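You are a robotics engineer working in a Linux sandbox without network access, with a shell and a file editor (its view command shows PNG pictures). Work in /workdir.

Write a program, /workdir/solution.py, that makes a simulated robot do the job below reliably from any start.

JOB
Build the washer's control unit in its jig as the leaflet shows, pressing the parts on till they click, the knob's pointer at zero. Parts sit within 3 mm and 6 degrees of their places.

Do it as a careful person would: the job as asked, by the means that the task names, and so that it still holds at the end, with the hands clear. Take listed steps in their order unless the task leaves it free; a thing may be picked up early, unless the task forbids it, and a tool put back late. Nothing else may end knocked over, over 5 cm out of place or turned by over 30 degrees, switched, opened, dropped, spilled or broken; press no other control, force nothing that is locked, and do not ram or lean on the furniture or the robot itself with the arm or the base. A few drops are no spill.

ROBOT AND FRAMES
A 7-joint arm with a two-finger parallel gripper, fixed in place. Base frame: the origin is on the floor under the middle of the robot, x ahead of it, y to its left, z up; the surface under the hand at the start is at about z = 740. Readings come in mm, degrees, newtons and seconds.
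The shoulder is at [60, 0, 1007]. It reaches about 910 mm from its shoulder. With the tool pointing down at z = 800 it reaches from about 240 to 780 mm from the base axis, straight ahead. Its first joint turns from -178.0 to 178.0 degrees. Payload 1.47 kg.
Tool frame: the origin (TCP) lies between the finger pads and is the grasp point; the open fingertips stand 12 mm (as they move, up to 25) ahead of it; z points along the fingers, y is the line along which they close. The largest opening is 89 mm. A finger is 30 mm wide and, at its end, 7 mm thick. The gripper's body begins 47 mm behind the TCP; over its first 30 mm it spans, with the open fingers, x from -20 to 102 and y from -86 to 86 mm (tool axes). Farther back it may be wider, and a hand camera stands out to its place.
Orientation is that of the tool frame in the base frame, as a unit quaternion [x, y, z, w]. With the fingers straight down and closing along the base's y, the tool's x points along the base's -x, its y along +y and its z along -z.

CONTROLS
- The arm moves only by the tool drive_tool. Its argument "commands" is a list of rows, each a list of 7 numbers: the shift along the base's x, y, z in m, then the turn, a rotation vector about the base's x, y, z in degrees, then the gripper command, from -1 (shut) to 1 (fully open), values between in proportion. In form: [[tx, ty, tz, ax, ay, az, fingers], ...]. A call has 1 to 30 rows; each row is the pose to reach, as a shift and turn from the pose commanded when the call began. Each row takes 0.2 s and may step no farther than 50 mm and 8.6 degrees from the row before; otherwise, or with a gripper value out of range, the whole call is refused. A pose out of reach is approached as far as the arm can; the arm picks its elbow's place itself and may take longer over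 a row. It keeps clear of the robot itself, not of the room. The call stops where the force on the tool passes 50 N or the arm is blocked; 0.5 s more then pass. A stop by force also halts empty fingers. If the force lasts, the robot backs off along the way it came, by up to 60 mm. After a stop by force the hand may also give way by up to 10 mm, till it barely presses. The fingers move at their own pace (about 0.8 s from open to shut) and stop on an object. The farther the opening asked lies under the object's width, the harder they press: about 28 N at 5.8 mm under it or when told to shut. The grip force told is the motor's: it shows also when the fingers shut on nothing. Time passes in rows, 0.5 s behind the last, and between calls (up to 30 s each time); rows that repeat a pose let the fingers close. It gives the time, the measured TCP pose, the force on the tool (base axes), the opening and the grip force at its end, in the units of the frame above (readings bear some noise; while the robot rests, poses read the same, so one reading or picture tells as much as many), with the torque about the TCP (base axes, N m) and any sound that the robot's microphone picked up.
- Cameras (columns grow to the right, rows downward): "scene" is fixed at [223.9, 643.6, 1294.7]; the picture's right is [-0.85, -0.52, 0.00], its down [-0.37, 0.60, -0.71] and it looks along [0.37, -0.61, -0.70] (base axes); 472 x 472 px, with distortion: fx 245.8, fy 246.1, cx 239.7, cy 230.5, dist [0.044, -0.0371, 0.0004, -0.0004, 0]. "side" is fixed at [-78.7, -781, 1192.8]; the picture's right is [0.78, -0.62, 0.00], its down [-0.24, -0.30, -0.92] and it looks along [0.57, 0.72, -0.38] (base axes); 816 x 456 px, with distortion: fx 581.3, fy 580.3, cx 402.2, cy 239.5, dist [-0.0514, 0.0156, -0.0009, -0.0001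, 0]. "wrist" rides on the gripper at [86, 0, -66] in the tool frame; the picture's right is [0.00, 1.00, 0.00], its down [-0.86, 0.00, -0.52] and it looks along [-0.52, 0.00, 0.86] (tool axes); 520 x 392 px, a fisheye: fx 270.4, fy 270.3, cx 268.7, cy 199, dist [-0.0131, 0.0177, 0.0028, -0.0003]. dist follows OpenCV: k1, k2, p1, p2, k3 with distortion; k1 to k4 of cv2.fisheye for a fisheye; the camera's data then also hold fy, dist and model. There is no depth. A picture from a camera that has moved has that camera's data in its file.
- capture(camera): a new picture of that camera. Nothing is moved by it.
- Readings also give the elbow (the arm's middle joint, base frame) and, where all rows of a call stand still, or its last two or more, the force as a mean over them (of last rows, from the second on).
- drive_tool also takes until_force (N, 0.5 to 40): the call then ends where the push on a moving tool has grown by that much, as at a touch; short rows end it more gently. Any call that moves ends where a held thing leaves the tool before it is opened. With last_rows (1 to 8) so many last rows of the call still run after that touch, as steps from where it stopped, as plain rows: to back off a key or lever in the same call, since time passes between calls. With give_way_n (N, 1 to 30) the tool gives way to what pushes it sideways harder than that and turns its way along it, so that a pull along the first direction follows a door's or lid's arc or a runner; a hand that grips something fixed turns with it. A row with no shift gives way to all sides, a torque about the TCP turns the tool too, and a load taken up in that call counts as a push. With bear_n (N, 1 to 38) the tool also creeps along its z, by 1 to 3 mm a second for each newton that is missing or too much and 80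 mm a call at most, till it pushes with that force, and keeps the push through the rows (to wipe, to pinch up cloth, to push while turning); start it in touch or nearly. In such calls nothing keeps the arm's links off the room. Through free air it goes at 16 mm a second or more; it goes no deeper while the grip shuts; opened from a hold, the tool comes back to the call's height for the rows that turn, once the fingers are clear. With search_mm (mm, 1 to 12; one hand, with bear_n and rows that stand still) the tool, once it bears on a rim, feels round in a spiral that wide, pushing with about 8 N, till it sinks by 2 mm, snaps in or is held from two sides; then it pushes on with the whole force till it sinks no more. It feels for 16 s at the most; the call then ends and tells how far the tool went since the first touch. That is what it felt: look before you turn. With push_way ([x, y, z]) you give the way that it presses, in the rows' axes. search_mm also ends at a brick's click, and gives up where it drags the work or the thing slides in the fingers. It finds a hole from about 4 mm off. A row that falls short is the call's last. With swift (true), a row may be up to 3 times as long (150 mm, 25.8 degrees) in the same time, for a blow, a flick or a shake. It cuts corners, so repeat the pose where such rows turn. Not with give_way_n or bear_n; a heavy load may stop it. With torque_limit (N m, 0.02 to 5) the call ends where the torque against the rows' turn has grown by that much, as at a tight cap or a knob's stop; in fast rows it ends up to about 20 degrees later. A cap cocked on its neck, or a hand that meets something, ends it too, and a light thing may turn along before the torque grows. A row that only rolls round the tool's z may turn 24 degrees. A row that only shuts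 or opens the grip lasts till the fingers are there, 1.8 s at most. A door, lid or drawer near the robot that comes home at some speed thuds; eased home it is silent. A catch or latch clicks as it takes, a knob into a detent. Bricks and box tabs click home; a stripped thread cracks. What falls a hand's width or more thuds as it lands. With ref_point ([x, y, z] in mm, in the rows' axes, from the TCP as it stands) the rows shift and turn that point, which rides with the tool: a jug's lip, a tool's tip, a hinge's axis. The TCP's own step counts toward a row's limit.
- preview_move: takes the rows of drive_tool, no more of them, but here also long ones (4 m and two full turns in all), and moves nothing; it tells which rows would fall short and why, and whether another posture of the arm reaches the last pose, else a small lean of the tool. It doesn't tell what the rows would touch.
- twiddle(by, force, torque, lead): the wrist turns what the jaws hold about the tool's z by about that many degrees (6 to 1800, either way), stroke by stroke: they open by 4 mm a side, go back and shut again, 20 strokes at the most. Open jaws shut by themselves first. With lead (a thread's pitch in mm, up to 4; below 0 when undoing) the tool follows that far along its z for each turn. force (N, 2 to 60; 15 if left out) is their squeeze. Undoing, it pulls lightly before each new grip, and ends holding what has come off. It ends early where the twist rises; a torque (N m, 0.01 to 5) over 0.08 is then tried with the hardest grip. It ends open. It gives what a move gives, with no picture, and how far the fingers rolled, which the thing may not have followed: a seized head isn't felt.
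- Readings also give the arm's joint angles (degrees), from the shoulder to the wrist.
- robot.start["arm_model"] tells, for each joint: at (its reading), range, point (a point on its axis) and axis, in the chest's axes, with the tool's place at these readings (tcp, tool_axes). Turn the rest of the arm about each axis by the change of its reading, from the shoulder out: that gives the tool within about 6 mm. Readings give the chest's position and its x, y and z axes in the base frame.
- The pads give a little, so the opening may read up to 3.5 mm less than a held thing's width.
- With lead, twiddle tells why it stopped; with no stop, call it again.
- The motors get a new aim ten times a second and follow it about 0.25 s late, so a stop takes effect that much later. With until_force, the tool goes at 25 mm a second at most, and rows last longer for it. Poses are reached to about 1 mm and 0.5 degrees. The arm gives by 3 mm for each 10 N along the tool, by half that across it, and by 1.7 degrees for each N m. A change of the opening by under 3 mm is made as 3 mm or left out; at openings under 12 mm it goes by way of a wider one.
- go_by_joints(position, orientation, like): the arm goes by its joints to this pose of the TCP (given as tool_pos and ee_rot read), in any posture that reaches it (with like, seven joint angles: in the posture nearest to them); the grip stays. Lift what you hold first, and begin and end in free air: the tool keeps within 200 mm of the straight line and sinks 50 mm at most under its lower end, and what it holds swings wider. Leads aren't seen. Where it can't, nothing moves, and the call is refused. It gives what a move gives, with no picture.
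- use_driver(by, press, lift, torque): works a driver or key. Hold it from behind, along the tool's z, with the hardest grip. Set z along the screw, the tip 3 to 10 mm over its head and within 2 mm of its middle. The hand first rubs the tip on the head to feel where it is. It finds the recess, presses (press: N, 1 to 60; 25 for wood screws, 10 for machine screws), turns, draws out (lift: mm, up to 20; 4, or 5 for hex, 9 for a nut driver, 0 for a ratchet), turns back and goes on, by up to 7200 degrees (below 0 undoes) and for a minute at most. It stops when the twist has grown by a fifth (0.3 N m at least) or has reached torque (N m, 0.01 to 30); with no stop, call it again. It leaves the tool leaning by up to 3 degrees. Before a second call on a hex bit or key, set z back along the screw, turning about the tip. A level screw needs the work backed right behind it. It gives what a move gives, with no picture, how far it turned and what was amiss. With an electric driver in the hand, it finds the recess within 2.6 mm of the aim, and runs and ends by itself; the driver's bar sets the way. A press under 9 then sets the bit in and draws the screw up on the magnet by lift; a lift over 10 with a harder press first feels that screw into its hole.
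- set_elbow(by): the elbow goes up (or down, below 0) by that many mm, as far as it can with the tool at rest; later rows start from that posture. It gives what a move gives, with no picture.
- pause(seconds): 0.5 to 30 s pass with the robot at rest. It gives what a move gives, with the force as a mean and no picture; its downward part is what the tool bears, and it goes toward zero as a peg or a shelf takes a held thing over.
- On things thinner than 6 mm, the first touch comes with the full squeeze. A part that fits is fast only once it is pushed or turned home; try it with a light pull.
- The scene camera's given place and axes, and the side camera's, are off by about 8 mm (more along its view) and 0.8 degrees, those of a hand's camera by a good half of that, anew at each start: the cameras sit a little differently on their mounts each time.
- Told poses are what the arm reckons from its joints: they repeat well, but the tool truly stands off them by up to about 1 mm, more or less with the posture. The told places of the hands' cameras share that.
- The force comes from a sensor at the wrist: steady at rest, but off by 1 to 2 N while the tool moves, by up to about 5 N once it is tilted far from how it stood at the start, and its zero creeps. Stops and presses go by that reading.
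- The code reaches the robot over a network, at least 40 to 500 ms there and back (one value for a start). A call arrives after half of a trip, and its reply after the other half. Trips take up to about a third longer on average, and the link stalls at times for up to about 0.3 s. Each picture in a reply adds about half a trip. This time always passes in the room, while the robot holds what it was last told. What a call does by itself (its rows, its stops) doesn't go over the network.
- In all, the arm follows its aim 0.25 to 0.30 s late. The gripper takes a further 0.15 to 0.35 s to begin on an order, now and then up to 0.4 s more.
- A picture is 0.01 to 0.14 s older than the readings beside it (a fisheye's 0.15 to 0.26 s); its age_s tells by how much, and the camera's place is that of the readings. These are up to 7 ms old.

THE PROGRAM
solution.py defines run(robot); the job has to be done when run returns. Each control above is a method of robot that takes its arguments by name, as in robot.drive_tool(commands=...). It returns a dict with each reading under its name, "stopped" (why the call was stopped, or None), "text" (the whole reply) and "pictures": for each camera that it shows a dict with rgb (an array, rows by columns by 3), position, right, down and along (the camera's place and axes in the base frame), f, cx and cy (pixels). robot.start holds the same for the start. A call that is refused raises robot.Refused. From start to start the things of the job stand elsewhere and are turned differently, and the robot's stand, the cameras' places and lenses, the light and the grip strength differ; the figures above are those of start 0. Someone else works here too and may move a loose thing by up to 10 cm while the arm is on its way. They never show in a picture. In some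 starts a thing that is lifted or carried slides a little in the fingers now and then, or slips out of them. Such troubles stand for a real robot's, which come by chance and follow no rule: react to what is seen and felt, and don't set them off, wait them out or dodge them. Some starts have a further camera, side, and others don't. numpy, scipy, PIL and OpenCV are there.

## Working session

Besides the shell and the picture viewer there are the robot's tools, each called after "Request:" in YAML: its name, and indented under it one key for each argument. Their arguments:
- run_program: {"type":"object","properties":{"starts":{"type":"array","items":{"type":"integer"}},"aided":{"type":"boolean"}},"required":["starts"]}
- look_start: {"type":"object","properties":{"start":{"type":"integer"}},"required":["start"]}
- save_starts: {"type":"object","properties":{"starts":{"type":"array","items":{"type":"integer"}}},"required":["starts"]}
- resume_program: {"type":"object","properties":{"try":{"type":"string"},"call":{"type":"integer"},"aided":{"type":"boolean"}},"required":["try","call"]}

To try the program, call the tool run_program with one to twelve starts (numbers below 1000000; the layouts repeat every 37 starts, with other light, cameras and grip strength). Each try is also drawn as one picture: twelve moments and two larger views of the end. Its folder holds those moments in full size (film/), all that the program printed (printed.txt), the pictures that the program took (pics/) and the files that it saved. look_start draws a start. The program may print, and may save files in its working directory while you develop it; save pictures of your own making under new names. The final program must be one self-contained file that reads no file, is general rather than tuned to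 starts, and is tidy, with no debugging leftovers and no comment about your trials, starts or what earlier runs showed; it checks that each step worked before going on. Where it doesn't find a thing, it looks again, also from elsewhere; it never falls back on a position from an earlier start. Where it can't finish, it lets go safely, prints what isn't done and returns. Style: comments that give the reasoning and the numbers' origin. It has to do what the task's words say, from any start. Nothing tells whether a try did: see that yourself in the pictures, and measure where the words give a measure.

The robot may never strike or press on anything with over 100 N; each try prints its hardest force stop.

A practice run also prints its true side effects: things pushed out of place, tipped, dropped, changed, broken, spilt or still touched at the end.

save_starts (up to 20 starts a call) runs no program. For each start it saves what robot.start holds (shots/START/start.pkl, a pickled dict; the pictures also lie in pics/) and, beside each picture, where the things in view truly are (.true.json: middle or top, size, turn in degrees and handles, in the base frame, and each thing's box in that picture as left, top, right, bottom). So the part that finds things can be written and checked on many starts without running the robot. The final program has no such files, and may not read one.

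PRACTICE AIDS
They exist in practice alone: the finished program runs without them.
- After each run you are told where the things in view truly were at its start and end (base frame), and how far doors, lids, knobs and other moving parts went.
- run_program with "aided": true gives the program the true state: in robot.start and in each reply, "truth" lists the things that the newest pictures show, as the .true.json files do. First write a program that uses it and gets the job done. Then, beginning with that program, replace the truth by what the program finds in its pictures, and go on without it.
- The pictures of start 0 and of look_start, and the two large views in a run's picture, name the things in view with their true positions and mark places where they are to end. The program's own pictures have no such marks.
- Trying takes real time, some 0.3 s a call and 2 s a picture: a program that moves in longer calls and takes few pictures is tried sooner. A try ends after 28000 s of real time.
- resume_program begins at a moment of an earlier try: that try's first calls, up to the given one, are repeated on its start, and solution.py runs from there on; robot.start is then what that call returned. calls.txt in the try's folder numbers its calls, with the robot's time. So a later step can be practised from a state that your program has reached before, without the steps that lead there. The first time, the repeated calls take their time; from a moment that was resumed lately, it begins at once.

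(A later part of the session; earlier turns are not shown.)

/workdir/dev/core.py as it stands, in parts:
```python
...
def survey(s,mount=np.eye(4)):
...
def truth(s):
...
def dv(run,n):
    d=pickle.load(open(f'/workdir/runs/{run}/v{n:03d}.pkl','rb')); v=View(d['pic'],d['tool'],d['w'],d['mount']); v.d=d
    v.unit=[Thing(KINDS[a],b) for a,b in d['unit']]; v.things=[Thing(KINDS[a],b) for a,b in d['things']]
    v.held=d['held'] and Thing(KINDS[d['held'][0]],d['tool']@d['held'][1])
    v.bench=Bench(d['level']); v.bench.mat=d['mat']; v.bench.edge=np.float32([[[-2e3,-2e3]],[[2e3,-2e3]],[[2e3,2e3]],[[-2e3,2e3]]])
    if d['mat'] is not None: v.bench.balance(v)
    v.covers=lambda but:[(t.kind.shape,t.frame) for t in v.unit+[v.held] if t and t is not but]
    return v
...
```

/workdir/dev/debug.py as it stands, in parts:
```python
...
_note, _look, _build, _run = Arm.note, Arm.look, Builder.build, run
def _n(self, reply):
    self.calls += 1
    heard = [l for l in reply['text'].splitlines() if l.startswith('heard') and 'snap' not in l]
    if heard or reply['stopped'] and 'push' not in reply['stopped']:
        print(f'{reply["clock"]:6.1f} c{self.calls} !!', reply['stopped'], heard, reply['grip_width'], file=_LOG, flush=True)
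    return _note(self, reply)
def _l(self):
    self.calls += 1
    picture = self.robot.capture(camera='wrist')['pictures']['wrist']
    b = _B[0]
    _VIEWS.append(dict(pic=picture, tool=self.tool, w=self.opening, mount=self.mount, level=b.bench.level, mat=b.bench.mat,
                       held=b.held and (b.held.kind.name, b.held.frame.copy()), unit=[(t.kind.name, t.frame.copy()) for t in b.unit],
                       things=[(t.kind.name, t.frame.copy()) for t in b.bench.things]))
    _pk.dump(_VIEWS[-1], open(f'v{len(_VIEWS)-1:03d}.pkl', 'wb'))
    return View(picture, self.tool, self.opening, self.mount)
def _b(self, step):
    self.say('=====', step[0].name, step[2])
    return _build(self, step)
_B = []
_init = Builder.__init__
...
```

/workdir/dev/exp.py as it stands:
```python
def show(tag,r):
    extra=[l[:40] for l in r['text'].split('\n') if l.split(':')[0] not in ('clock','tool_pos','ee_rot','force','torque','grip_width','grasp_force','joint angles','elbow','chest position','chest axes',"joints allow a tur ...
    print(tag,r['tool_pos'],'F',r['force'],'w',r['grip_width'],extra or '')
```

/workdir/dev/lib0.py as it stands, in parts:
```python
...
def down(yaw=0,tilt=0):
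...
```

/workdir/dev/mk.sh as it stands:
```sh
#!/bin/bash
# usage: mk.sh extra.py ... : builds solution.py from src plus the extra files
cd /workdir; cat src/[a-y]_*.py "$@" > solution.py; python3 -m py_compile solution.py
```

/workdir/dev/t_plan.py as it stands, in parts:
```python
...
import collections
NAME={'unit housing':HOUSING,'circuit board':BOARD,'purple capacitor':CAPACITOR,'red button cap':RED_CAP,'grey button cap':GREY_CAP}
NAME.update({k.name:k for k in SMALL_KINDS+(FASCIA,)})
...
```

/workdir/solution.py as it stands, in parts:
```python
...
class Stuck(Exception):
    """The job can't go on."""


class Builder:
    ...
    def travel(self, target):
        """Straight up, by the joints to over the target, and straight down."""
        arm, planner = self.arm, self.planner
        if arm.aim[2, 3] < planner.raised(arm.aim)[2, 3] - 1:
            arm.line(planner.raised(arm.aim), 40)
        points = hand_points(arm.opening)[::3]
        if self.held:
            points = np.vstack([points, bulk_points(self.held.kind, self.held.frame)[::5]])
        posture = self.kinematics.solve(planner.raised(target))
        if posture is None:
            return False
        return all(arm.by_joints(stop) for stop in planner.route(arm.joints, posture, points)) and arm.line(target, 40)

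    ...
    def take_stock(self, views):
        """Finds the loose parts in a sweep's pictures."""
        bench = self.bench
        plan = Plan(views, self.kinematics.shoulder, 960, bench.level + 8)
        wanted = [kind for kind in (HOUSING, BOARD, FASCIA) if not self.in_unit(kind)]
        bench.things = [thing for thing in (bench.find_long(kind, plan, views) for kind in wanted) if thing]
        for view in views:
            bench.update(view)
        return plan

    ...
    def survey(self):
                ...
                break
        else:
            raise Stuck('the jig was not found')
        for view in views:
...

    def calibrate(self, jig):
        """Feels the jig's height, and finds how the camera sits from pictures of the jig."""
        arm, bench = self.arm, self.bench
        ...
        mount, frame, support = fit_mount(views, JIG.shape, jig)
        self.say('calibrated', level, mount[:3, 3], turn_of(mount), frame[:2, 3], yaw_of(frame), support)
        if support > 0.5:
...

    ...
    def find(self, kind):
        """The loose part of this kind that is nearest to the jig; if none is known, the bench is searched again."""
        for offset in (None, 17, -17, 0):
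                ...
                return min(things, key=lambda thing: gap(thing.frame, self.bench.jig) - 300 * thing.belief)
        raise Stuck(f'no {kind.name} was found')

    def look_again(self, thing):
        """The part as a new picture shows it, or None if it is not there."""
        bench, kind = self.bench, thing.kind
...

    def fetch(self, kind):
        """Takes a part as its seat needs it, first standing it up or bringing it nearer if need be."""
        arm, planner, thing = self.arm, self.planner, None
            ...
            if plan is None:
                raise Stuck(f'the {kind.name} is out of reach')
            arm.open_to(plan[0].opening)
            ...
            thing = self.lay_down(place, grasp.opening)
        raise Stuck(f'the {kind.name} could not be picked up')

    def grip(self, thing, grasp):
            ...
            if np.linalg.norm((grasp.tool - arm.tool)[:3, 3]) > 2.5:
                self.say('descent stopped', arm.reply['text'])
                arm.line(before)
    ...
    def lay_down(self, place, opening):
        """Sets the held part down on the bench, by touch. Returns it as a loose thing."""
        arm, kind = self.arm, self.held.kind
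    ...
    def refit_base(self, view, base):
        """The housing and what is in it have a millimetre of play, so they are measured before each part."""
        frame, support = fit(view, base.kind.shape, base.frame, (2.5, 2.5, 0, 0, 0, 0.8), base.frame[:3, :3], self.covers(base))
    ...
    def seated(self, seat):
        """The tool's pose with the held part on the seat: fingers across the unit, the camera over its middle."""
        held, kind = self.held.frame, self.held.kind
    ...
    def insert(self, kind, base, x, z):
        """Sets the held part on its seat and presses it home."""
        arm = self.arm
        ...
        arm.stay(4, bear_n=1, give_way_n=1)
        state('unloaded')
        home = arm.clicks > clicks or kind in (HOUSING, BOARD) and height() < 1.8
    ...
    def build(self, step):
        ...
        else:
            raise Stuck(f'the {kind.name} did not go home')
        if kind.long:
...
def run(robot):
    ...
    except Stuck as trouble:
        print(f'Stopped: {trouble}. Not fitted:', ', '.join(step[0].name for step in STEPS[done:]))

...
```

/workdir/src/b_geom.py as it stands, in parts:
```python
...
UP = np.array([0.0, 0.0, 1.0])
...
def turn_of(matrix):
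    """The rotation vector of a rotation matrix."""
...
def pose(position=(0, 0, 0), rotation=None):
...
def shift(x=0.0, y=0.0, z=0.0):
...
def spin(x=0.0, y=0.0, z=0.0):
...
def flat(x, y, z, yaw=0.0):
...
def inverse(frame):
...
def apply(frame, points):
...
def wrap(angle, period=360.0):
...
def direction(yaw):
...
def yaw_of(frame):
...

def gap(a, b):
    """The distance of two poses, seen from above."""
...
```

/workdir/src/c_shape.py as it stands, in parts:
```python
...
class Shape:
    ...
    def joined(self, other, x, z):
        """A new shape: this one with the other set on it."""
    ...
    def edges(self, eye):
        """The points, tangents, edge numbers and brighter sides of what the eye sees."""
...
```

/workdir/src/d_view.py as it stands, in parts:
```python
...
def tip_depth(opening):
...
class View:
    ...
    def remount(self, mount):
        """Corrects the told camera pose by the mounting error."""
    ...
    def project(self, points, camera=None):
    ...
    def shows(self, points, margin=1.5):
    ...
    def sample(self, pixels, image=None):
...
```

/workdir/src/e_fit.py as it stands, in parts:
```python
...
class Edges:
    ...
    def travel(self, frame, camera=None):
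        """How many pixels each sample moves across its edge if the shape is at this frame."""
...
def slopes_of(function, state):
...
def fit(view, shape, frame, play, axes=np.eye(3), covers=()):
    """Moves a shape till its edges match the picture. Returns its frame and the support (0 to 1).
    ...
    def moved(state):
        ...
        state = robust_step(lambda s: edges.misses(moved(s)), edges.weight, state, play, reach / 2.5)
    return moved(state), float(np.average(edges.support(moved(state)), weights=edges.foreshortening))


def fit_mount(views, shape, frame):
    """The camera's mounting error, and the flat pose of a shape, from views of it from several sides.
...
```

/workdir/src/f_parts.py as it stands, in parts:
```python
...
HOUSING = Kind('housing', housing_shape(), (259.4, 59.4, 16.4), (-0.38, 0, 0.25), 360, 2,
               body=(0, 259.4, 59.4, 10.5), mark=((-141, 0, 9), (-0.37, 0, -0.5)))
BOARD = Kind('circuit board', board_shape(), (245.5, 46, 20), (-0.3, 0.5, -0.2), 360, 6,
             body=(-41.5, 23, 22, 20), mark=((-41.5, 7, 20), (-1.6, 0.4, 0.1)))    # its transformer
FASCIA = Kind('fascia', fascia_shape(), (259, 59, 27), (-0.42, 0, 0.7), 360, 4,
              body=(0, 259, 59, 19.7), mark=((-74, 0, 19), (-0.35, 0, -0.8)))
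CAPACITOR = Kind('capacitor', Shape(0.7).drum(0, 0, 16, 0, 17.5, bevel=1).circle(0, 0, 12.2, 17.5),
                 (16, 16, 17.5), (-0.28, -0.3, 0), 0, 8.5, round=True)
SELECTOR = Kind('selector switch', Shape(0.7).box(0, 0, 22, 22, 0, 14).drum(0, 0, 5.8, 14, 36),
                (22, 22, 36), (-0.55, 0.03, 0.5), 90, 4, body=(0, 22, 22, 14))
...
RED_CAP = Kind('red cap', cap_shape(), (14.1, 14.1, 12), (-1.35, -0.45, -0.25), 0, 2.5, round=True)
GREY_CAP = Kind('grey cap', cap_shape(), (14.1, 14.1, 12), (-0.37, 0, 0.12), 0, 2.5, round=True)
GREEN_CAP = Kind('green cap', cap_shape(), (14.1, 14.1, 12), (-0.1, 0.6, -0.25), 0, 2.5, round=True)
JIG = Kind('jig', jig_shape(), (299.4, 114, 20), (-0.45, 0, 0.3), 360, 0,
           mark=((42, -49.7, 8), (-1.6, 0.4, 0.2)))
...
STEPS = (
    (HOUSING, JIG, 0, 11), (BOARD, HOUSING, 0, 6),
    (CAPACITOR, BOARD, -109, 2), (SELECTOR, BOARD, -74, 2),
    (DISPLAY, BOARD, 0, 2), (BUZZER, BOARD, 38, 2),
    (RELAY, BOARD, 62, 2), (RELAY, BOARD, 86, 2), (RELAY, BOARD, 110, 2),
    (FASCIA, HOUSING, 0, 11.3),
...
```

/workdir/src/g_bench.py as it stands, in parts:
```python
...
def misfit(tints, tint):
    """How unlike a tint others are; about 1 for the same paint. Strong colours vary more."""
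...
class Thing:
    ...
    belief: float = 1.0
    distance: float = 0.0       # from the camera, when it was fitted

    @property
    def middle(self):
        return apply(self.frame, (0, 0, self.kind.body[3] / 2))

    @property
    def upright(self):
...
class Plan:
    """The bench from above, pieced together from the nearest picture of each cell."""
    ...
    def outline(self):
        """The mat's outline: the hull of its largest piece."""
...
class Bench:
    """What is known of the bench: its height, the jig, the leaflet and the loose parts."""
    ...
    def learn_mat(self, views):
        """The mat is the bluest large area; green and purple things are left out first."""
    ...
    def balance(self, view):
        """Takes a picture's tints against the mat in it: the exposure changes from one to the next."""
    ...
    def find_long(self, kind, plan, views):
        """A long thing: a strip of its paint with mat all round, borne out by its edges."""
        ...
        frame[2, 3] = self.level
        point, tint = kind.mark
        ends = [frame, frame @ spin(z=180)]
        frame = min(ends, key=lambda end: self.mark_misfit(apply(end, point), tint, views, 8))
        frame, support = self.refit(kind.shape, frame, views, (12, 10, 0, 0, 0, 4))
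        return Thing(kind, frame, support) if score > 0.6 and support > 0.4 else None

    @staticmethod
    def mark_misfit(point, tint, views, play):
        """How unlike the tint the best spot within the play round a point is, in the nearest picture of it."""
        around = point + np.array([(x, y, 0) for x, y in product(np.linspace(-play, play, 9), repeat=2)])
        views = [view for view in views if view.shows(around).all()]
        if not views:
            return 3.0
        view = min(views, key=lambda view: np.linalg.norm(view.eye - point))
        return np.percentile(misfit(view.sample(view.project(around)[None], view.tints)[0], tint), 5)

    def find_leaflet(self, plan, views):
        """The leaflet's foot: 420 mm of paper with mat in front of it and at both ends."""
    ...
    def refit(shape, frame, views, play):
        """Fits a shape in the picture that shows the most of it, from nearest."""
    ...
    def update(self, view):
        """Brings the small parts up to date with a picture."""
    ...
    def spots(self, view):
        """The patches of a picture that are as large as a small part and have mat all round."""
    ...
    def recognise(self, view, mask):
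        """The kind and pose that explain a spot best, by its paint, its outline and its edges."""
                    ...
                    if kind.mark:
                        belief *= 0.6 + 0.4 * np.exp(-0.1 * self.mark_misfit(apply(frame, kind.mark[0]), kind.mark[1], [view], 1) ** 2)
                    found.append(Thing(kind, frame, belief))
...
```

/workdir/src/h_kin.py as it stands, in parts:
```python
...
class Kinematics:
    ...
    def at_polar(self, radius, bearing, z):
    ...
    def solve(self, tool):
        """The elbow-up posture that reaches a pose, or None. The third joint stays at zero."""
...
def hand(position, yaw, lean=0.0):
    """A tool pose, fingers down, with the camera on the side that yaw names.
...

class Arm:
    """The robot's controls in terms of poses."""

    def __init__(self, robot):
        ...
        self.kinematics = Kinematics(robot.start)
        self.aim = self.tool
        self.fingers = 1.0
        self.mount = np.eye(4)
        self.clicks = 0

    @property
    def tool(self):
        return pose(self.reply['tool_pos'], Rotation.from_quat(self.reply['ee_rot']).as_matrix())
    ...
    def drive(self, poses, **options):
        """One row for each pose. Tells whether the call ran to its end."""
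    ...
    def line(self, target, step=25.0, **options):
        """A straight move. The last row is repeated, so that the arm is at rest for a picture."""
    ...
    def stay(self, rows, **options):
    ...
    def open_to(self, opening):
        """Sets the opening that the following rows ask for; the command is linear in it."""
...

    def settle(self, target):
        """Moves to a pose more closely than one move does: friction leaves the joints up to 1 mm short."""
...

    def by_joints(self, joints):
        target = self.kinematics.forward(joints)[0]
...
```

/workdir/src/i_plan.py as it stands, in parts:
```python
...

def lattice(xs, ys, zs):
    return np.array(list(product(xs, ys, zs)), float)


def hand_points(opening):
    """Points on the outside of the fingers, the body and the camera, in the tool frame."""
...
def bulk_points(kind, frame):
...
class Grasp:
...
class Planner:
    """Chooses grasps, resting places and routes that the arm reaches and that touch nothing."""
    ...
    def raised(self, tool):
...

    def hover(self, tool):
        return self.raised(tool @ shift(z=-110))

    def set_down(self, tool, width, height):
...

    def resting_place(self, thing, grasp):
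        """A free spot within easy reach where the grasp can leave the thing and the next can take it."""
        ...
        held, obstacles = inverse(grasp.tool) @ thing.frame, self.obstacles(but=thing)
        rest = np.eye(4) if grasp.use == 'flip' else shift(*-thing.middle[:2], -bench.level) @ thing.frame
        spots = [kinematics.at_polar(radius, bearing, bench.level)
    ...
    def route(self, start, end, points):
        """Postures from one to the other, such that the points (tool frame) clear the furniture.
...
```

View /workdir/tmp/leaf.png

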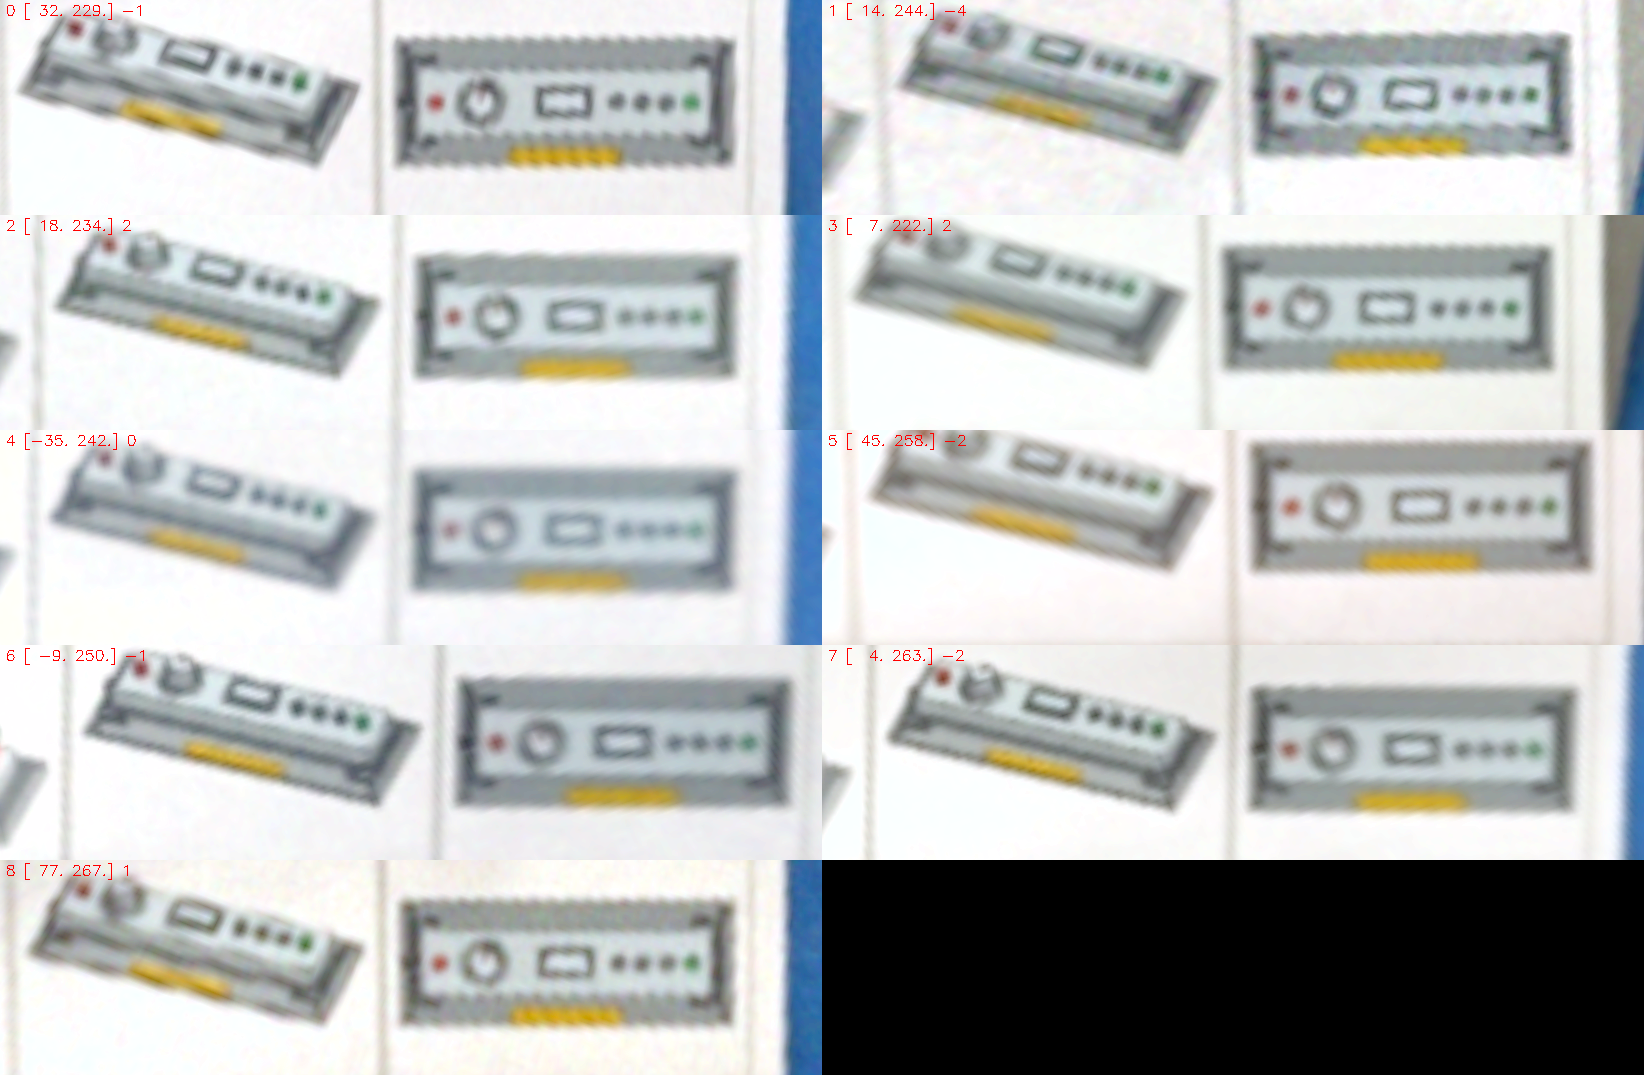

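```bash
cd /workdir && python3 - <<'EOF'
p='src/e_fit.py'; s=open(p).read()
s=s.replace("""    return moved(state), float(np.average(edges.support(moved(state)), weights=edges.foreshortening))
""","""    # A long part's sides fit however far it is shifted along them, so each
    # direction is judged by the edges that tell about it, and the worst counts.
    telling = slopes_of(lambda s: edges.travel(moved(s)), state)[1] ** 2 * edges.foreshortening[:, None] + 1e-9
    return moved(state), float((edges.support(moved(state)) @ telling / telling.sum(0)).min())
""")
open(p,'w').write(s)
p='src/g_bench.py'; s=open(p).read()
s=s.replace("""        point, tint = kind.mark
        ends = [frame, frame @ spin(z=180)]
        frame = min(ends, key=lambda end: self.mark_misfit(apply(end, point), tint, views, 8))
        frame, support = self.refit(kind.shape, frame, views, (12, 10, 0, 0, 0, 4))
        return Thing(kind, frame, support) if score > 0.6 and support > 0.4 else None
""","""        ends = [Thing(kind, *self.refit(kind.shape, frame @ spin(z=turned), views, (14, 10, 0, 0, 0, 4))) for turned in (0, 180)]
        thing = max(ends, key=lambda end: end.belief * self.marked(kind, end.frame, views, 6))
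        if DEBUG: print(kind.name, score, [(round(e.belief,2), round(self.marked(kind, e.frame, views, 6),2)) for e in ends])
        return thing if score > 0.6 and thing.belief > 0.3 else None
""")
s=s.replace('''    def mark_misfit(point, tint, views, play):
        """How unlike the tint the best spot within the play round a point is, in the nearest picture of it."""
        around = point + np.array([(x, y, 0) for x, y in product(np.linspace(-play, play, 9), repeat=2)])
        views = [view for view in views if view.shows(around).all()]
        if not views:
            return 3.0
        view = min(views, key=lambda view: np.linalg.norm(view.eye - point))
        return np.percentile(misfit(view.sample(view.project(around)[None], view.tints)[0], tint), 5)
''','''    def marked(kind, frame, views, play):
        """From 1 if the nearest picture shows a thing's mark within the play of its place, down to 0.4 if not."""
        point, tint = kind.mark
        around = apply(frame, point + lattice(*[np.linspace(-play, play, 9)] * 2, (0,)))
        views = [view for view in views if view.shows(around).all()]
        if not views:
            return 0.7
        view = min(views, key=lambda view: np.linalg.norm(view.eye - around[0]))
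        unlike = np.percentile(misfit(view.sample(view.project(around)[None], view.tints)[0], tint), 5)
        return 0.4 + 0.6 * np.exp(-0.1 * unlike ** 2)
''')
s=s.replace("belief *= 0.6 + 0.4 * np.exp(-0.1 * self.mark_misfit(apply(frame, kind.mark[0]), kind.mark[1], [view], 1) ** 2)","belief *= self.marked(kind, frame, [view], 1)")
open(p,'w').write(s)
p='src/i_plan.py'; s=open(p).read()
lat='''def lattice(xs, ys, zs):
    return np.array(list(product(xs, ys, zs)), float)


'''
s=s.replace(lat,''); open(p,'w').write(s)
p='src/b_geom.py'; s=open(p).read()
s=s.replace('def gap(a, b):',lat+'def gap(a, b):'); open(p,'w').write(s)
EOF
cd dev && cat > t_bench.py <<'EOF'
import core
from core import *
core.DEBUG=False
NAME={HOUSING:'unit housing',BOARD:'circuit board',FASCIA:'fascia',CAPACITOR:'purple capacitor',RED_CAP:'red button cap',GREY_CAP:'grey button cap'}
for s in map(int,sys.argv[1:]):
    t0=time.time(); vs=survey(s); T=truth(s); b=Bench(740); b.learn_mat(vs); [b.balance(v) for v in vs]
    plan=Plan(vs,(60,0),960,748); b.edge=plan.outline(); o=[]
    core.DEBUG=True
    for k in (JIG,HOUSING,BOARD,FASCIA):
        th=b.find_long(k,plan,vs)
        if th is None: o.append(k.name+' NONE'); continue
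        if k is JIG: jig=th.frame; o.append(f'jig {jig[:2,3]} {yaw_of(jig):.1f} s={th.belief:.2f}'); continue
        t=[t for t in T if t['name']==NAME[k]][0]; d=inverse(flat(*t['centre'],t['yaw']))@th.frame
        o.append(f'{k.name[:5]} {d[:2,3].round()} {yaw_of(d):.0f} s={th.belief:.2f}')
    t1=time.time(); bad=[]; good=[]
    for v in vs:
        for m,mask in b.spots(v):
            th=b.recognise(v,mask)
            t=min(T,key=lambda t:np.hypot(*(m[:2]-t['centre'][:2]))); near=np.hypot(*(m[:2]-t['centre'][:2]))<25
            if th is None: bad.append(('none',t['name'] if near else m.round())); continue
            ok=(NAME.get(th.kind,th.kind.name)==t['name']) if near else th.kind in (GREY_CAP,GREEN_CAP)
            if ok and near and th.kind.period and th.kind is not SELECTOR and abs(wrap(yaw_of(th.frame)-t['yaw'],th.kind.period))>12: bad.append(('yaw',th.kind.name,round(th.belief,2),int(np.linalg.norm(m-v.eye))))
            if ok and th.kind is SELECTOR and th.upright: ok=False
            if ok: good.append(th.belief)
            else: bad.append((th.kind.name,round(th.belief,2),t['name'] if near else m.round(),int(np.linalg.norm(m-v.eye))))
    print(s,*o,sep=' | '); print('   ',len(good),np.percentile(good,[0,10,50]),str(bad).replace('np.float64',''),f'{t1-t0:.1f}s {time.time()-t1:.1f}s')
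EOF
python3 t_bench.py 0 1 2 3 4 5 6 7 8 | sed 's/np.float64//g' | cut -c1-330
```

```text
jig 0.7868859171867371 [(0.58, (0.52)), (0.6, (0.99))]
housing 0.9165213108062744 [(0.48, (0.46)), (0.48, (1.0))]
circuit board 0.7941685914993286 [(0.27, (0.53)), (0.56, (0.98))]
fascia 0.9351376295089722 [(0.28, (0.51)), (0.38, (0.95))]
0 | jig [455.34  36.03] -89.8 s=0.60 | housi [11.  2.] 0 s=0.48 | circu [4. 0.] 1 s=0.56 | fasci [5. 4.] 1 s=0.38
    28 [0.36 0.56 0.63] [] 4.0s 2.5s
jig 0.8912804126739502 [(0.51, (0.55)), (0.52, (1.0))]
housing 0.8871692419052124 [(0.45, (0.46)), (0.41, (0.98))]
circuit board 0.7605457305908203 [(0.36, (0.48)), (0.42, (1.0))]
fascia 0.7277081608772278 [(0.33, (0.49)), (0.44, (0.85))]
1 | jig [556.89 142.28] -90.1 s=0.52 | housi [15. -1.] 0 s=0.41 | circu [-4. -5.] 0 s=0.42 | fasci [-2.  4.] -0 s=0.44
    36 [0.41 0.51 0.57] [] 4.0s 3.3s
jig 0.8898172378540039 [(0.67, (0.54)), (0.68, (1.0))]
housing 0.8591446876525879 [(0.37, (0.47)), (0.46, (1.0))]
circuit board 0.7275742888450623 [(0.31, (0.52)), (0.5, (1.0))]
fascia 0.882839024066925 [(0.32, (0.53)), (0.39, (0.97))]
2 | jig [359.93 491.28] -44.9 s=0.68 | housi [ 9. -2.] 1 s=0.46 | circu [ 1. -6.] 0 s=0.50 | fasci [-3. -6.] -0 s=0.39
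    30 [0.47 0.52 0.62] [] 4.0s 2.9s
jig 0.8736962080001831 [(0.68, (0.54)), (0.69, (0.99))]
housing 0.8943126201629639 [(0.54, (0.44)), (0.62, (0.99))]
circuit board 0.7629255056381226 [(0.41, (0.52)), (0.78, (1.0))]
fascia 0.86417156457901 [(0.48, (0.51)), (0.62, (0.95))]
3 | jig [560.18 144.71] -89.9 s=0.69 | housi [3. 2.] 0 s=0.62 | circu [-9. -0.] 0 s=0.78 | fasci [-8.  1.] 1 s=0.62
    32 [0.46 0.54 0.61] [('none', 'relay')] 4.0s 2.4s
jig 0.9086865782737732 [(0.55, (0.55)), (0.58, (1.0))]
housing 0.8906474113464355 [(0.43, (0.46)), (0.47, (0.99))]
circuit board 0.7694128751754761 [(0.32, (0.5)), (0.59, (1.0))]
fascia 0.880919337272644 [(0.44, (0.93)), (0.36, (0.48))]
4 | jig [433.31 424.17] -45.2 s=0.58 | housi [4. 3.] -0 s=0.47 | circu [-6. -2.] 0 s=0.59 | fasci [-0. -3.] 0 s=0.44
    34 [0.36 0.44 0.55] [('display bezel', (0.48), 'display module', 442), ('grey cap', (0.45), 'purple capacitor', 294), ('none', 'relay')] 4.0s 3.5s
jig 0.8962576389312744 [(0.51, (0.54)), (0.54, (1.0))]
housing 0.7864221334457397 [(0.39, (0.93)), (0.39, (0.47))]
circuit board 0.7574819326400757 [(0.31, (0.53)), (0.49, (1.0))]
fascia 0.8703105449676514 [(0.31, (0.98)), (0.28, (0.48))]
5 | jig [404.49 395.04] -44.9 s=0.54 | housi [18. -1.] 0 s=0.39 | circu [-10.   7.] -0 s=0.49 | fasci [11. -9.] 0 s=0.31
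    28 [0.44 0.47 0.57] [('programme knob', (0.43), array([714., 242., 748.]), 446), ('none', 'relay')] 4.1s 3.5s
jig 0.8960781097412109 [(0.5, (0.54)), (0.57, (0.99))]
housing 0.8896589279174805 [(0.46, (0.45)), (0.46, (0.99))]
circuit board 0.7690681219100952 [(0.52, (1.0)), (0.37, (0.53))]
fascia 0.9139971733093262 [(0.3, (0.87)), (0.24, (0.46))]
6 | jig [400.45 390.61] -45.2 s=0.57 | housi [4. 0.] -1 s=0.46 | circu [6. 1.] 0 s=0.52 | fascia NONE
    29 [0.43 0.49 0.61] [] 4.0s 2.8s
jig 0.8838818669319153 [(0.7, (0.54)), (0.74, (1.0))]
housing 0.7682519555091858 [(0.61, 0.7), (0.61, (1.0))]
circuit board 0.7516570091247559 [(0.44, (0.52)), (0.78, (1.0))]
fascia 0.799174427986145 [(0.52, (0.49)), (0.68, (0.84))]
7 | jig [358.05 355.18] -45.2 s=0.74 | housi [ 6. -6.] -1 s=0.61 | circu [-4. -6.] -0 s=0.78 | fasci [-2. -7.] -0 s=0.68
    34 [0.38 0.52 0.58] [('yaw', 'programme knob', (0.38), 393), ('none', 'relay')] 4.1s 3.0s
jig 0.7406500577926636 [(0.73, (0.52)), (0.8, (0.98))]
housing 0.9008021354675293 [(0.5, (0.45)), (0.51, (0.96))]
circuit board 0.7735617756843567 [(0.83, (0.98)), (0.51, (0.51))]
fascia 0.8591322302818298 [(0.49, (0.96)), (0.36, (0.5))]
8 | jig [458.68  91.72] -90.1 s=0.80 | housi [ 5. -1.] -0 s=0.51 | circu [2. 3.] -0 s=0.83 | fasci [3. 3.] 1 s=0.49
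    31 [0.42 0.48 0.58] [('yaw', 'programme knob', (0.47), 470)] 4.1s 2.7s
```

```bash
cd /workdir && python3 - <<'EOF'
p='src/g_bench.py'; s=open(p).read()
s=s.replace("""        if DEBUG: print(kind.name, score, [(round(e.belief,2), round(self.marked(kind, e.frame, views, 6),2)) for e in ends])
        return thing if score > 0.6 and thing.belief > 0.3 else None""","""        return thing if score > 0.6 and thing.belief > 0.2 else None""")
s=s.replace("""    distance: float = 0.0       # from the camera, when it was fitted

""","""    distance: float = 0.0       # from the camera, when it was fitted
    shape: Shape = None         # its own, with all that has been fitted onto it

    def __post_init__(self):
        self.shape = self.shape or self.kind.shape

""")
open(p,'w').write(s)

p='src/h_kin.py'; s=open(p).read()
s=s.replace('''class Arm:
    """The robot's controls in terms of poses."""
''','''class Dropped(Exception):
    """The part has left the fingers."""


class Arm:
    """The robot's controls in terms of poses."""
''')
s=s.replace("""        self.clicks = 0

""","""        self.clicks = 0
        self.load = None    # the opening at which a part is held

""",1)
s=s.replace("""            self.aim = self.tool
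        return not reply['stopped']
""","""            self.aim = self.tool
        if self.load and self.opening < self.load - 4:
            self.load = None
            raise Dropped
        return not reply['stopped']
""")
a=s.index('    def settle(self'); b=s.index('    def by_joints')
s=s[:a]+'''    def sink(self, target, start, force):
        """Down onto a pose from start mm over it, till a touch. Tells whether there was one.

        Friction leaves the joints up to 1 mm short, alike for all of a move in one
        direction. So the miss is read on the way down and taken off the aim.
        """
        above = shift(z=start) @ target
        self.line(above, 5)
        offset, swing = (above - self.tool)[:3, 3] * (1, 1, 0), above[:3, :3] @ self.tool[:3, :3].T
        aim = pose(target[:3, 3] + offset, swing @ target[:3, :3])
        return not self.drive([shift(z=z) @ aim for z in np.arange(start - 3, -5, -3)], until_force=force)

'''+s[b:]
open(p,'w').write(s)
EOF
cat > src/j_build.py <<'EOF'


# ---------------------------------------------------------------- the job

class Stuck(Exception):
    """The job can't go on."""


class Builder:
    CAMERA = np.array([86, 0, -66])     # in the tool frame, from the task

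    def __init__(self, robot):
        self.arm = Arm(robot)
        self.kinematics = self.arm.kinematics
        self.bench = Bench(level=740.0)     # the task's rough figure, till the fingers have felt it
        self.planner = Planner(self.kinematics, self.bench)
        self.unit = {}      # the jig and the long parts in it, by kind
        self.held = None    # the part in the fingers, with its frame in the tool's
        self.grasp = None

    def say(self, *words):
        pass

    # ------------------------------------------------------------ moving and looking

    def travel(self, target):
        """Straight up, by the joints to over the target, and straight down."""
        arm, planner = self.arm, self.planner
        if arm.aim[2, 3] < planner.raised(arm.aim)[2, 3] - 1:
            arm.line(planner.raised(arm.aim), 40)
        points = hand_points(arm.opening)[::3]
        if self.held:
            points = np.vstack([points, bulk_points(self.held.kind, self.held.frame)[::5]])
        posture = self.kinematics.solve(planner.raised(target))
        if posture is None:
            return False
        return all(arm.by_joints(stop) for stop in planner.route(arm.joints, posture, points)) and arm.line(target, 40)

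    def look(self):
        view = self.bench.balance(self.arm.look())
        if not self.held:
            self.bench.update(view)
        return view

    def overlook(self, radius, bearing, lean):
        """A picture from 330 mm over the bench, as a list of one; empty if the arm can't get there."""
        eye = self.kinematics.at_polar(radius, bearing, self.bench.level + 330)
        self.arm.open_to(89)
        return [self.arm.look()] if self.travel(hand(eye, bearing, lean) @ shift(*-self.CAMERA)) else []

    def sweep(self, offset=0.0):
        """Pictures of all that the arm reaches, in a near and a far ring."""
        return [view for radius, lean, bearings in ((390, 15, range(-50, 91, 35)), (530, 43, range(95, -56, -30)))
                for bearing in bearings for view in self.overlook(radius, bearing + offset, lean)]

    def take_stock(self, views):
        """Finds the loose parts in a sweep's pictures."""
        bench = self.bench
        plan = Plan(views, self.kinematics.shoulder, 960, bench.level + 8)
        wanted = [kind for kind in (HOUSING, BOARD, FASCIA) if kind not in self.unit]
        bench.things = [thing for thing in (bench.find_long(kind, plan, views) for kind in wanted) if thing]
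        for view in views:
            bench.update(view)
        self.say('stock', len(bench.things), bench.things)
        return plan

    def survey(self):
        bench = self.bench
        for offset in (0, 17, -17):
            views = self.sweep(offset)
            bench.learn_mat(views)
            views = [bench.balance(view) for view in views]
            plan = Plan(views, self.kinematics.shoulder, 960, bench.level + 8)
            jig, bench.leaflet = bench.find_long(JIG, plan, views), bench.find_leaflet(plan, views)
            if jig and self.calibrate(jig.frame):
                break
        else:
            raise Stuck('the jig was not found')
        for view in views:
            view.remount(self.arm.mount)
        bench.edge = plan.outline()
        plan = self.take_stock(views)
        bench.leaflet = bench.find_leaflet(plan, views)

    def calibrate(self, jig):
        """Feels the jig's height, and finds how the camera sits from pictures of the jig."""
        arm, bench = self.arm, self.bench
        yaw, views = yaw_of(jig), []
        for x, height, turned, lean in ((-30, 150, 0, 0), (-90, 70, 0, 0), (0, 150, 90, 25), (90, 70, 180, 0), (30, 150, 180, 0)):
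            if self.travel(hand(apply(jig, (x, 0, 8)), yaw + turned, lean) @ shift(z=-height)):
                views.append(arm.look())
        arm.open_to(18)
        plate = hand(apply(jig, (0, 0, 8 + tip_depth(18))), yaw + 180)
        arm.line(shift(z=15) @ plate, 40)
        touched = not arm.line(shift(z=-15) @ plate, 3, until_force=3)
        # The arm gives by 0.3 mm for each newton, and the readings tell that.
        level = arm.tool[2, 3] - tip_depth(arm.opening) - 8
        arm.line(shift(z=30) @ plate)
        if not touched:
            return False
        bench.level = jig[2, 3] = level
        mount, frame, support = fit_mount(views, JIG.shape, jig)
        self.say('calibrated', level, mount[:3, 3], turn_of(mount), frame[:2, 3], yaw_of(frame), support)
        if support > 0.5:
            arm.mount, bench.jig = mount, frame
            self.unit = {JIG: Thing(JIG, frame)}
        return support > 0.5

    # ------------------------------------------------------------ picking up

    def find(self, kind):
        """The loose part of this kind that is nearest to the jig; if none is known, the bench is searched again."""
        for offset in (None, 17, -17, 0):
            if offset is not None:
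                self.take_stock([self.bench.balance(view) for view in self.sweep(offset)])
            things = [thing for thing in self.bench.things if thing.kind is kind]
            if things:
                return min(things, key=lambda thing: gap(thing.frame, self.bench.jig) - 300 * thing.belief)
        raise Stuck(f'no {kind.name} was found')

    def look_round(self, kind, point):
        """Looks over the surroundings of a place where a part was lost from sight."""
        bench, radius = self.bench, self.kinematics.radius(point)
        lean = np.interp(radius, (300, 500, 800), (15, 31, 50))
        views = [bench.balance(view) for view in
                 self.overlook(np.clip(radius, 390, 530), self.kinematics.bearing(point), lean)]
        for view in views:
            bench.update(view)
        if views and kind.long:
            thing = bench.find_long(kind, Plan(views, point, 320, bench.level + 8), views)
            bench.things += [thing] if thing else []
        self.say('looked round', [thing for thing in bench.things if thing.kind is kind])

    def look_again(self, thing):
        """The part as a new picture shows it, or None if it is not there."""
        bench, kind = self.bench, thing.kind
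        thing.distance = np.inf
        view = self.look()
        near = [other for other in bench.things if other.kind is kind and gap(other.frame, thing.frame) < 130]
        seen = min(near, key=lambda other: gap(other.frame, thing.frame), default=None)
        if seen is thing:
            # It makes no spot of its own if it is long, or joins a finger or a neighbour in the picture.
            turning = 2.5 if kind.long else 12 if kind.period else 0
            thing.frame, thing.belief = fit(view, kind.shape, thing.frame, (6, 6, 0, 0, 0, turning),
                                            thing.frame[:3, :3] if kind.long else np.eye(3))
            self.say('refitted', thing)
            if thing.belief < 0.45:
                bench.things.remove(thing)
                seen = None
        elif thing in bench.things:
            bench.things.remove(thing)
        if seen is None:
            self.look_round(kind, thing.middle)
        return seen

    def fetch(self, kind):
        """Takes a part as its seat needs it, first standing it up or bringing it nearer if need be."""
        arm, planner, thing = self.arm, self.planner, None
        for _ in range(12):
            thing = thing or self.find(kind)
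            plan = planner.plan(thing, arm.joints)
            if plan is None:
                raise Stuck(f'the {kind.name} is out of reach')
            arm.open_to(plan[0].opening)
            hover = planner.hover(plan[0].tool, kind)
            thing = self.travel(hover) and self.look_again(thing)
            plan = thing and planner.plan(thing, arm.joints)
            self.say('seen', kind.name, thing, plan)
            if not plan:
                continue
            grasp, place = plan
            # The picture must be fresh when the fingers go down; after a long way, another is taken.
            step = inverse(hover) @ planner.hover(grasp.tool, kind)
            if np.linalg.norm(step[:3, 3]) > 45 or np.linalg.norm(turn_of(step)) > 35 or not self.grip(thing, grasp):
                continue
            if place is None:
                return
            thing = self.lay_down(place)
        raise Stuck(f'the {kind.name} could not be picked up')

    def grip(self, thing, grasp):
        arm = self.arm
        arm.open_to(grasp.opening)
        before = grasp.tool @ shift(z=-self.planner.APPROACH)
        arm.line(before, 35)
        # A stop within 2 mm of the end is the fingertips on the mat, not on a part.
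        if not arm.line(grasp.tool, 5, until_force=5):
            if np.linalg.norm((grasp.tool - arm.tool)[:3, 3]) > 2.5:
                self.say('descent stopped', (grasp.tool - arm.tool)[:3, 3])
                arm.line(before)
                return False
            arm.line(shift(z=1) @ arm.tool)
        arm.open_to(0)
        arm.stay(1)
        self.say('gripped', arm.opening, grasp.width, arm.reply['grasp_force'], (inverse(grasp.tool) @ arm.tool)[:3, 3])
        if abs(arm.opening - grasp.width) > 3.5:
            arm.open_to(max(arm.opening + 6, grasp.opening))
            arm.stay(1)
            arm.line(before)
            return False
        # The pads centre and square the part; along them, it stays where it was.
        along = (inverse(arm.tool) @ grasp.tool)[:3, 3] * (1, 0, 1)
        self.held = Thing(thing.kind, shift(*along) @ inverse(grasp.tool) @ thing.frame)
        self.grasp, arm.load = grasp, arm.opening
        self.bench.things.remove(thing)
        self.refit_held(self.look(), True)
        return True

    def lay_down(self, place):
        """Sets the held part down on the bench, by touch. Returns it as a loose thing."""
        arm, kind = self.arm, self.held.kind
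        tool = place @ inverse(self.held.frame)
        if self.travel(shift(z=26) @ tool):
            self.refit_held(self.look(), True)
            arm.line(shift(z=-4) @ tool, 4, until_force=4)
            self.say('laid', (arm.tool - tool)[:3, 3], arm.reply['force'], arm.opening)
        thing = Thing(kind, place)
        self.let_go(self.grasp.opening)
        self.bench.things.append(thing)
        return thing

    def let_go(self, opening):
        arm = self.arm
        self.held = arm.load = None
        arm.open_to(opening)
        arm.stay(1)
        arm.line(arm.aim @ shift(z=-self.planner.APPROACH), 16)

    # ------------------------------------------------------------ fitting

    def carried(self):
        return self.held and Thing(self.held.kind, self.arm.tool @ self.held.frame)

    def refit_base(self, view, base):
        """The housing and what is in it have a millimetre of play, so they are measured before each part."""
        covers = [(thing.shape, thing.frame) for thing in (*self.unit.values(), self.carried()) if thing and thing is not base]
        frame, support = fit(view, base.shape, base.frame, (2.5, 2.5, 0, 0, 0, 0.8), base.frame[:3, :3], covers)
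        self.say('base', base.kind.name, (inverse(self.bench.jig) @ frame)[:2, 3], yaw_of(inverse(self.bench.jig) @ frame), support)
        if support > 0.45:
            base.frame = frame
        return support > 0.45

    def refit_held(self, view, only=False):
        held, tool, words = self.held, self.arm.tool, []
        for play in ((5, 0, 5, 0, 10, 0), (4, 1, 0, 0, 0, 3 if held.kind.period else 0)):
            frame, support = fit(view, held.kind.shape, tool @ held.frame, play, tool[:3, :3])
            change = inverse(tool) @ frame
            words += [(change - held.frame)[:3, 3], turn_of(change[:3, :3] @ held.frame[:3, :3].T), support]
        self.say('held', *words)
        if support > 0.45 and not only:
            held.frame = change

    def seated(self, seat):
        """The tool's pose with the held part on the seat: fingers across the unit, the camera over its middle."""
        held, kind = self.held.frame, self.held.kind
        turns = np.arange(0, 360, kind.period) if kind.period else [
            half - yaw_of(inverse(held)) for half in (0, 180)]
        inward = -np.sign(apply(inverse(self.bench.jig), seat[:3, 3])[0] + 5) * seat[:3, 0]
        return max((seat @ spin(z=turned) @ inverse(held) for turned in turns), key=lambda tool: tool[:3, 0] @ inward)

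    def insert(self, kind, base, x, z):
        """Sets the held part on its seat and presses it home."""
        arm = self.arm
        if not self.travel(shift(z=26) @ self.seated(base.frame @ shift(x, 0, z))):
            return False
        view = self.look()
        if not kind.long:
            self.refit_base(view, base)
        self.refit_held(view)
        target = self.seated(base.frame @ shift(x, 0, z))
        height = lambda: arm.tool[2, 3] - target[2, 3]
        state = lambda name: self.say(name, (inverse(target) @ arm.tool)[:3, 3] * (1, 1, -1), turn_of(inverse(target) @ arm.tool), arm.reply['force'], arm.clicks - clicks, arm.opening)
        clicks = arm.clicks
        arm.sink(target, 18, 4)
        state('touch')
        arm.stay(5, bear_n=14, give_way_n=1)
        state('light')
        if height() > 2.8:
            arm.stay(3, bear_n=14, search_mm=4)
            state('search')
        for force in (28, 37):
            if height() < 2.8 and arm.clicks == clicks and kind not in (HOUSING, BOARD):
                arm.stay(5, bear_n=force, give_way_n=1)
                state('press')
        arm.stay(4, bear_n=1, give_way_n=1)
        state('unloaded')
        home = arm.clicks > clicks or kind in (HOUSING, BOARD) and height() < 1.8
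        if not home:
            arm.line(shift(z=26) @ target)
            return False
        if kind.long:
            frame = self.carried().frame
            self.unit[kind] = Thing(kind, flat(*frame[:2, 3], base.frame[2, 3] + z, yaw_of(frame)))
        else:
            base.shape = base.shape.joined(kind.shape, x, z)
        self.let_go(arm.opening + 8)
        return True

    def inspect(self, kind, base, x, z):
        """Looks along the whole unit, and measures it."""
        arm, jig = self.arm, self.bench.jig
        yaw = yaw_of(jig) + (0 if arm.aim[:3, 0] @ jig[:3, 0] > 0 else 180)
        arm.open_to(89)
        arm.line(hand(jig[:3, 3] + 165 * UP + 35 * direction(yaw), yaw), 40)
        view = self.look()
        for each in (FASCIA,) if FASCIA in self.unit else (HOUSING, BOARD):
            if each in self.unit:
                self.refit_base(view, self.unit[each])
        if not kind.long:
            frame, support = fit(view, kind.shape, base.frame @ shift(x, 0, z), (3, 3, 0, 0, 0, 10 if kind.period else 0), jig[:3, :3])
            self.say('inspected', (inverse(base.frame @ shift(x, 0, z)) @ frame)[:2, 3], yaw_of(inverse(base.frame) @ frame), support)

    def build(self, step):
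        kind, onto, x, z = step
        for _ in range(5):
            try:
                self.fetch(kind)
                if any(self.insert(kind, self.unit[onto], x, z) for _ in range(2)):
                    return self.inspect(kind, self.unit[onto], x, z)
                self.lay_down(self.planner.resting_place(self.carried(), Grasp(self.arm.tool, self.grasp.width, 'shift'), True))
            except Dropped:
                point, self.held = self.carried().middle, None
                self.say('DROPPED', point)
                self.look_round(kind, point)
        raise Stuck(f'the {kind.name} did not go home')


def run(robot):
    builder, done = Builder(robot), 0
    try:
        builder.survey()
        for step in STEPS:
            builder.build(step)
            done += 1
    except Stuck as trouble:
        print(f'Stopped: {trouble}. Not fitted:', ', '.join(step[0].name for step in STEPS[done:]))
EOF
python3 - <<'EOF'
p='/workdir/src/i_plan.py'; s=open(p).read()
s=s.replace('''    def hover(self, tool):
        return self.raised(tool @ shift(z=-110))
''','''    def hover(self, tool, kind=None):
        """Where the last look at a part is taken. The camera has to stand back to see a long one's near end."""
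        return self.raised(tool @ shift(35 * bool(kind and kind.long and tool[2, 2] < -0.99), 0, -110))
''')
s=s.replace('''    def resting_place(self, thing, grasp):''','''    def resting_place(self, thing, grasp, carried=False):''')
s=s.replace('''        rest = np.eye(4) if grasp.use == 'flip' else''','''        rest = np.eye(4) if grasp.use == 'flip' or carried else''')
open(p,'w').write(s)

p='/workdir/dev/debug.py'; s=open(p).read()
s=s.replace("'push' not in reply['stopped']","'changed by as much' not in reply['stopped']")
s=s.replace("""    picture = self.robot.capture(camera='wrist')['pictures']['wrist']
    b = _B[0]
""","""    reply = self.robot.capture(camera='wrist'); picture = reply['pictures']['wrist']
    b = _B[0]
    if b.held and reply.get('truth'):
        c = b.carried(); mid = apply(c.frame, (-9.5 if c.kind is HOUSING else 0, 0, c.kind.size[2] / 2))
        T = reply['truth']; T = T['things'] if isinstance(T, dict) else T
        t = min(T, key=lambda t: np.linalg.norm(np.array(t['centre']) - mid)) if T else None
        if t and np.linalg.norm(np.array(t['centre']) - mid) < 30:
            b.say('   truth in tool', t['name'], (np.array(t['centre']) - mid) @ self.tool[:3, :3], wrap(t.get('yaw', 0) - yaw_of(c.frame), c.kind.period or 1), t.get('size'))
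""")
s=s.replace("mat=b.bench.mat,","mat=b.bench.mat, truth=reply.get('truth'), leaflet=b.bench.leaflet, edge=b.bench.edge, done=list(_DONE),")
s=s.replace("for t in b.unit]","for t in b.unit.values()]")
s=s.replace("""    return _build(self, step)
""","""    _build(self, step); _DONE.append(STEPS.index(step))
_DONE = []
""")
open(p,'w').write(s)
p='/workdir/dev/core.py'; s=open(p).read()
s=s.replace("""    v.covers=lambda but:[(t.kind.shape,t.frame)""","""    for i in d.get('done',[]):
        k,o,x,z=STEPS[i]
        if not k.long:
            t=[t for t in v.unit if t.kind is o][0]; t.shape=t.shape.joined(k.shape,x,z)
    v.bench.jig=v.unit[0].frame if v.unit else None; v.bench.leaflet=d.get('leaflet'); v.bench.things=v.things
    if d.get('edge') is not None: v.bench.edge=d['edge']
    v.covers=lambda but:[(t.shape,t.frame)""")
open(p,'w').write(s)
EOF
cd /workdir; dev/mk.sh dev/debug.py; python3 -c "
import json; d=json.load(open('shots/0/pics/000_wrist.true.json')); print(str(d)[:900])
import pickle; s=pickle.load(open('shots/0/start.pkl','rb')); print(s['arm_model']['range'])"
```

```text
{'time_s': 0.0, 'things': [{'name': 'unit housing', 'centre': [369.0, 383.0, 748.0], 'size': [278.0, 59.0, 16.0], 'yaw': -81.0, 'tilt': 0, 'foot_top_z': [740.0, 756.0], 'box': [497, 69, 578, 147]}, {'name': 'circuit board', 'centre': [633.0, 288.0, 750.0], 'size': [246.0, 46.0, 20.0], 'yaw': -90.0, 'tilt': 0, 'foot_top_z': [740.0, 760.0], 'box': [434, 220, 522, 247]}, {'name': 'purple capacitor', 'centre': [289.0, -95.0, 749.0], 'size': [16.0, 16.0, 18.0], 'yaw': -39.0, 'tilt': 0, 'foot_top_z': [740.0, 758.0], 'box': [306, -9, 324, 8]}, {'name': 'selector switch', 'centre': [383.0, -198.0, 751.0], 'size': [22.0, 22.0, 36.0], 'yaw': -52.0, 'tilt': 90, 'foot_top_z': [740.0, 762.0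], 'box': [213, 60, 245, 89]}, {'name': 'display module', 'centre': [331.0, -402.0, 748.0], 'size': [44.0, 22.0, 17.0], 'yaw': 121.0, 'tilt': 0, 'foot_top_z': [740.0, 757.0], 'box': [59, 37, 99, 79]}, {'name': 'buz
[[-175.0, 175.0], [-116.0, 118.0], [-175.0, 175.0], [-3.0, 181.0], [-175.0, 175.0], [-95.0, 178.0], [-175.0, 175.0]]
```

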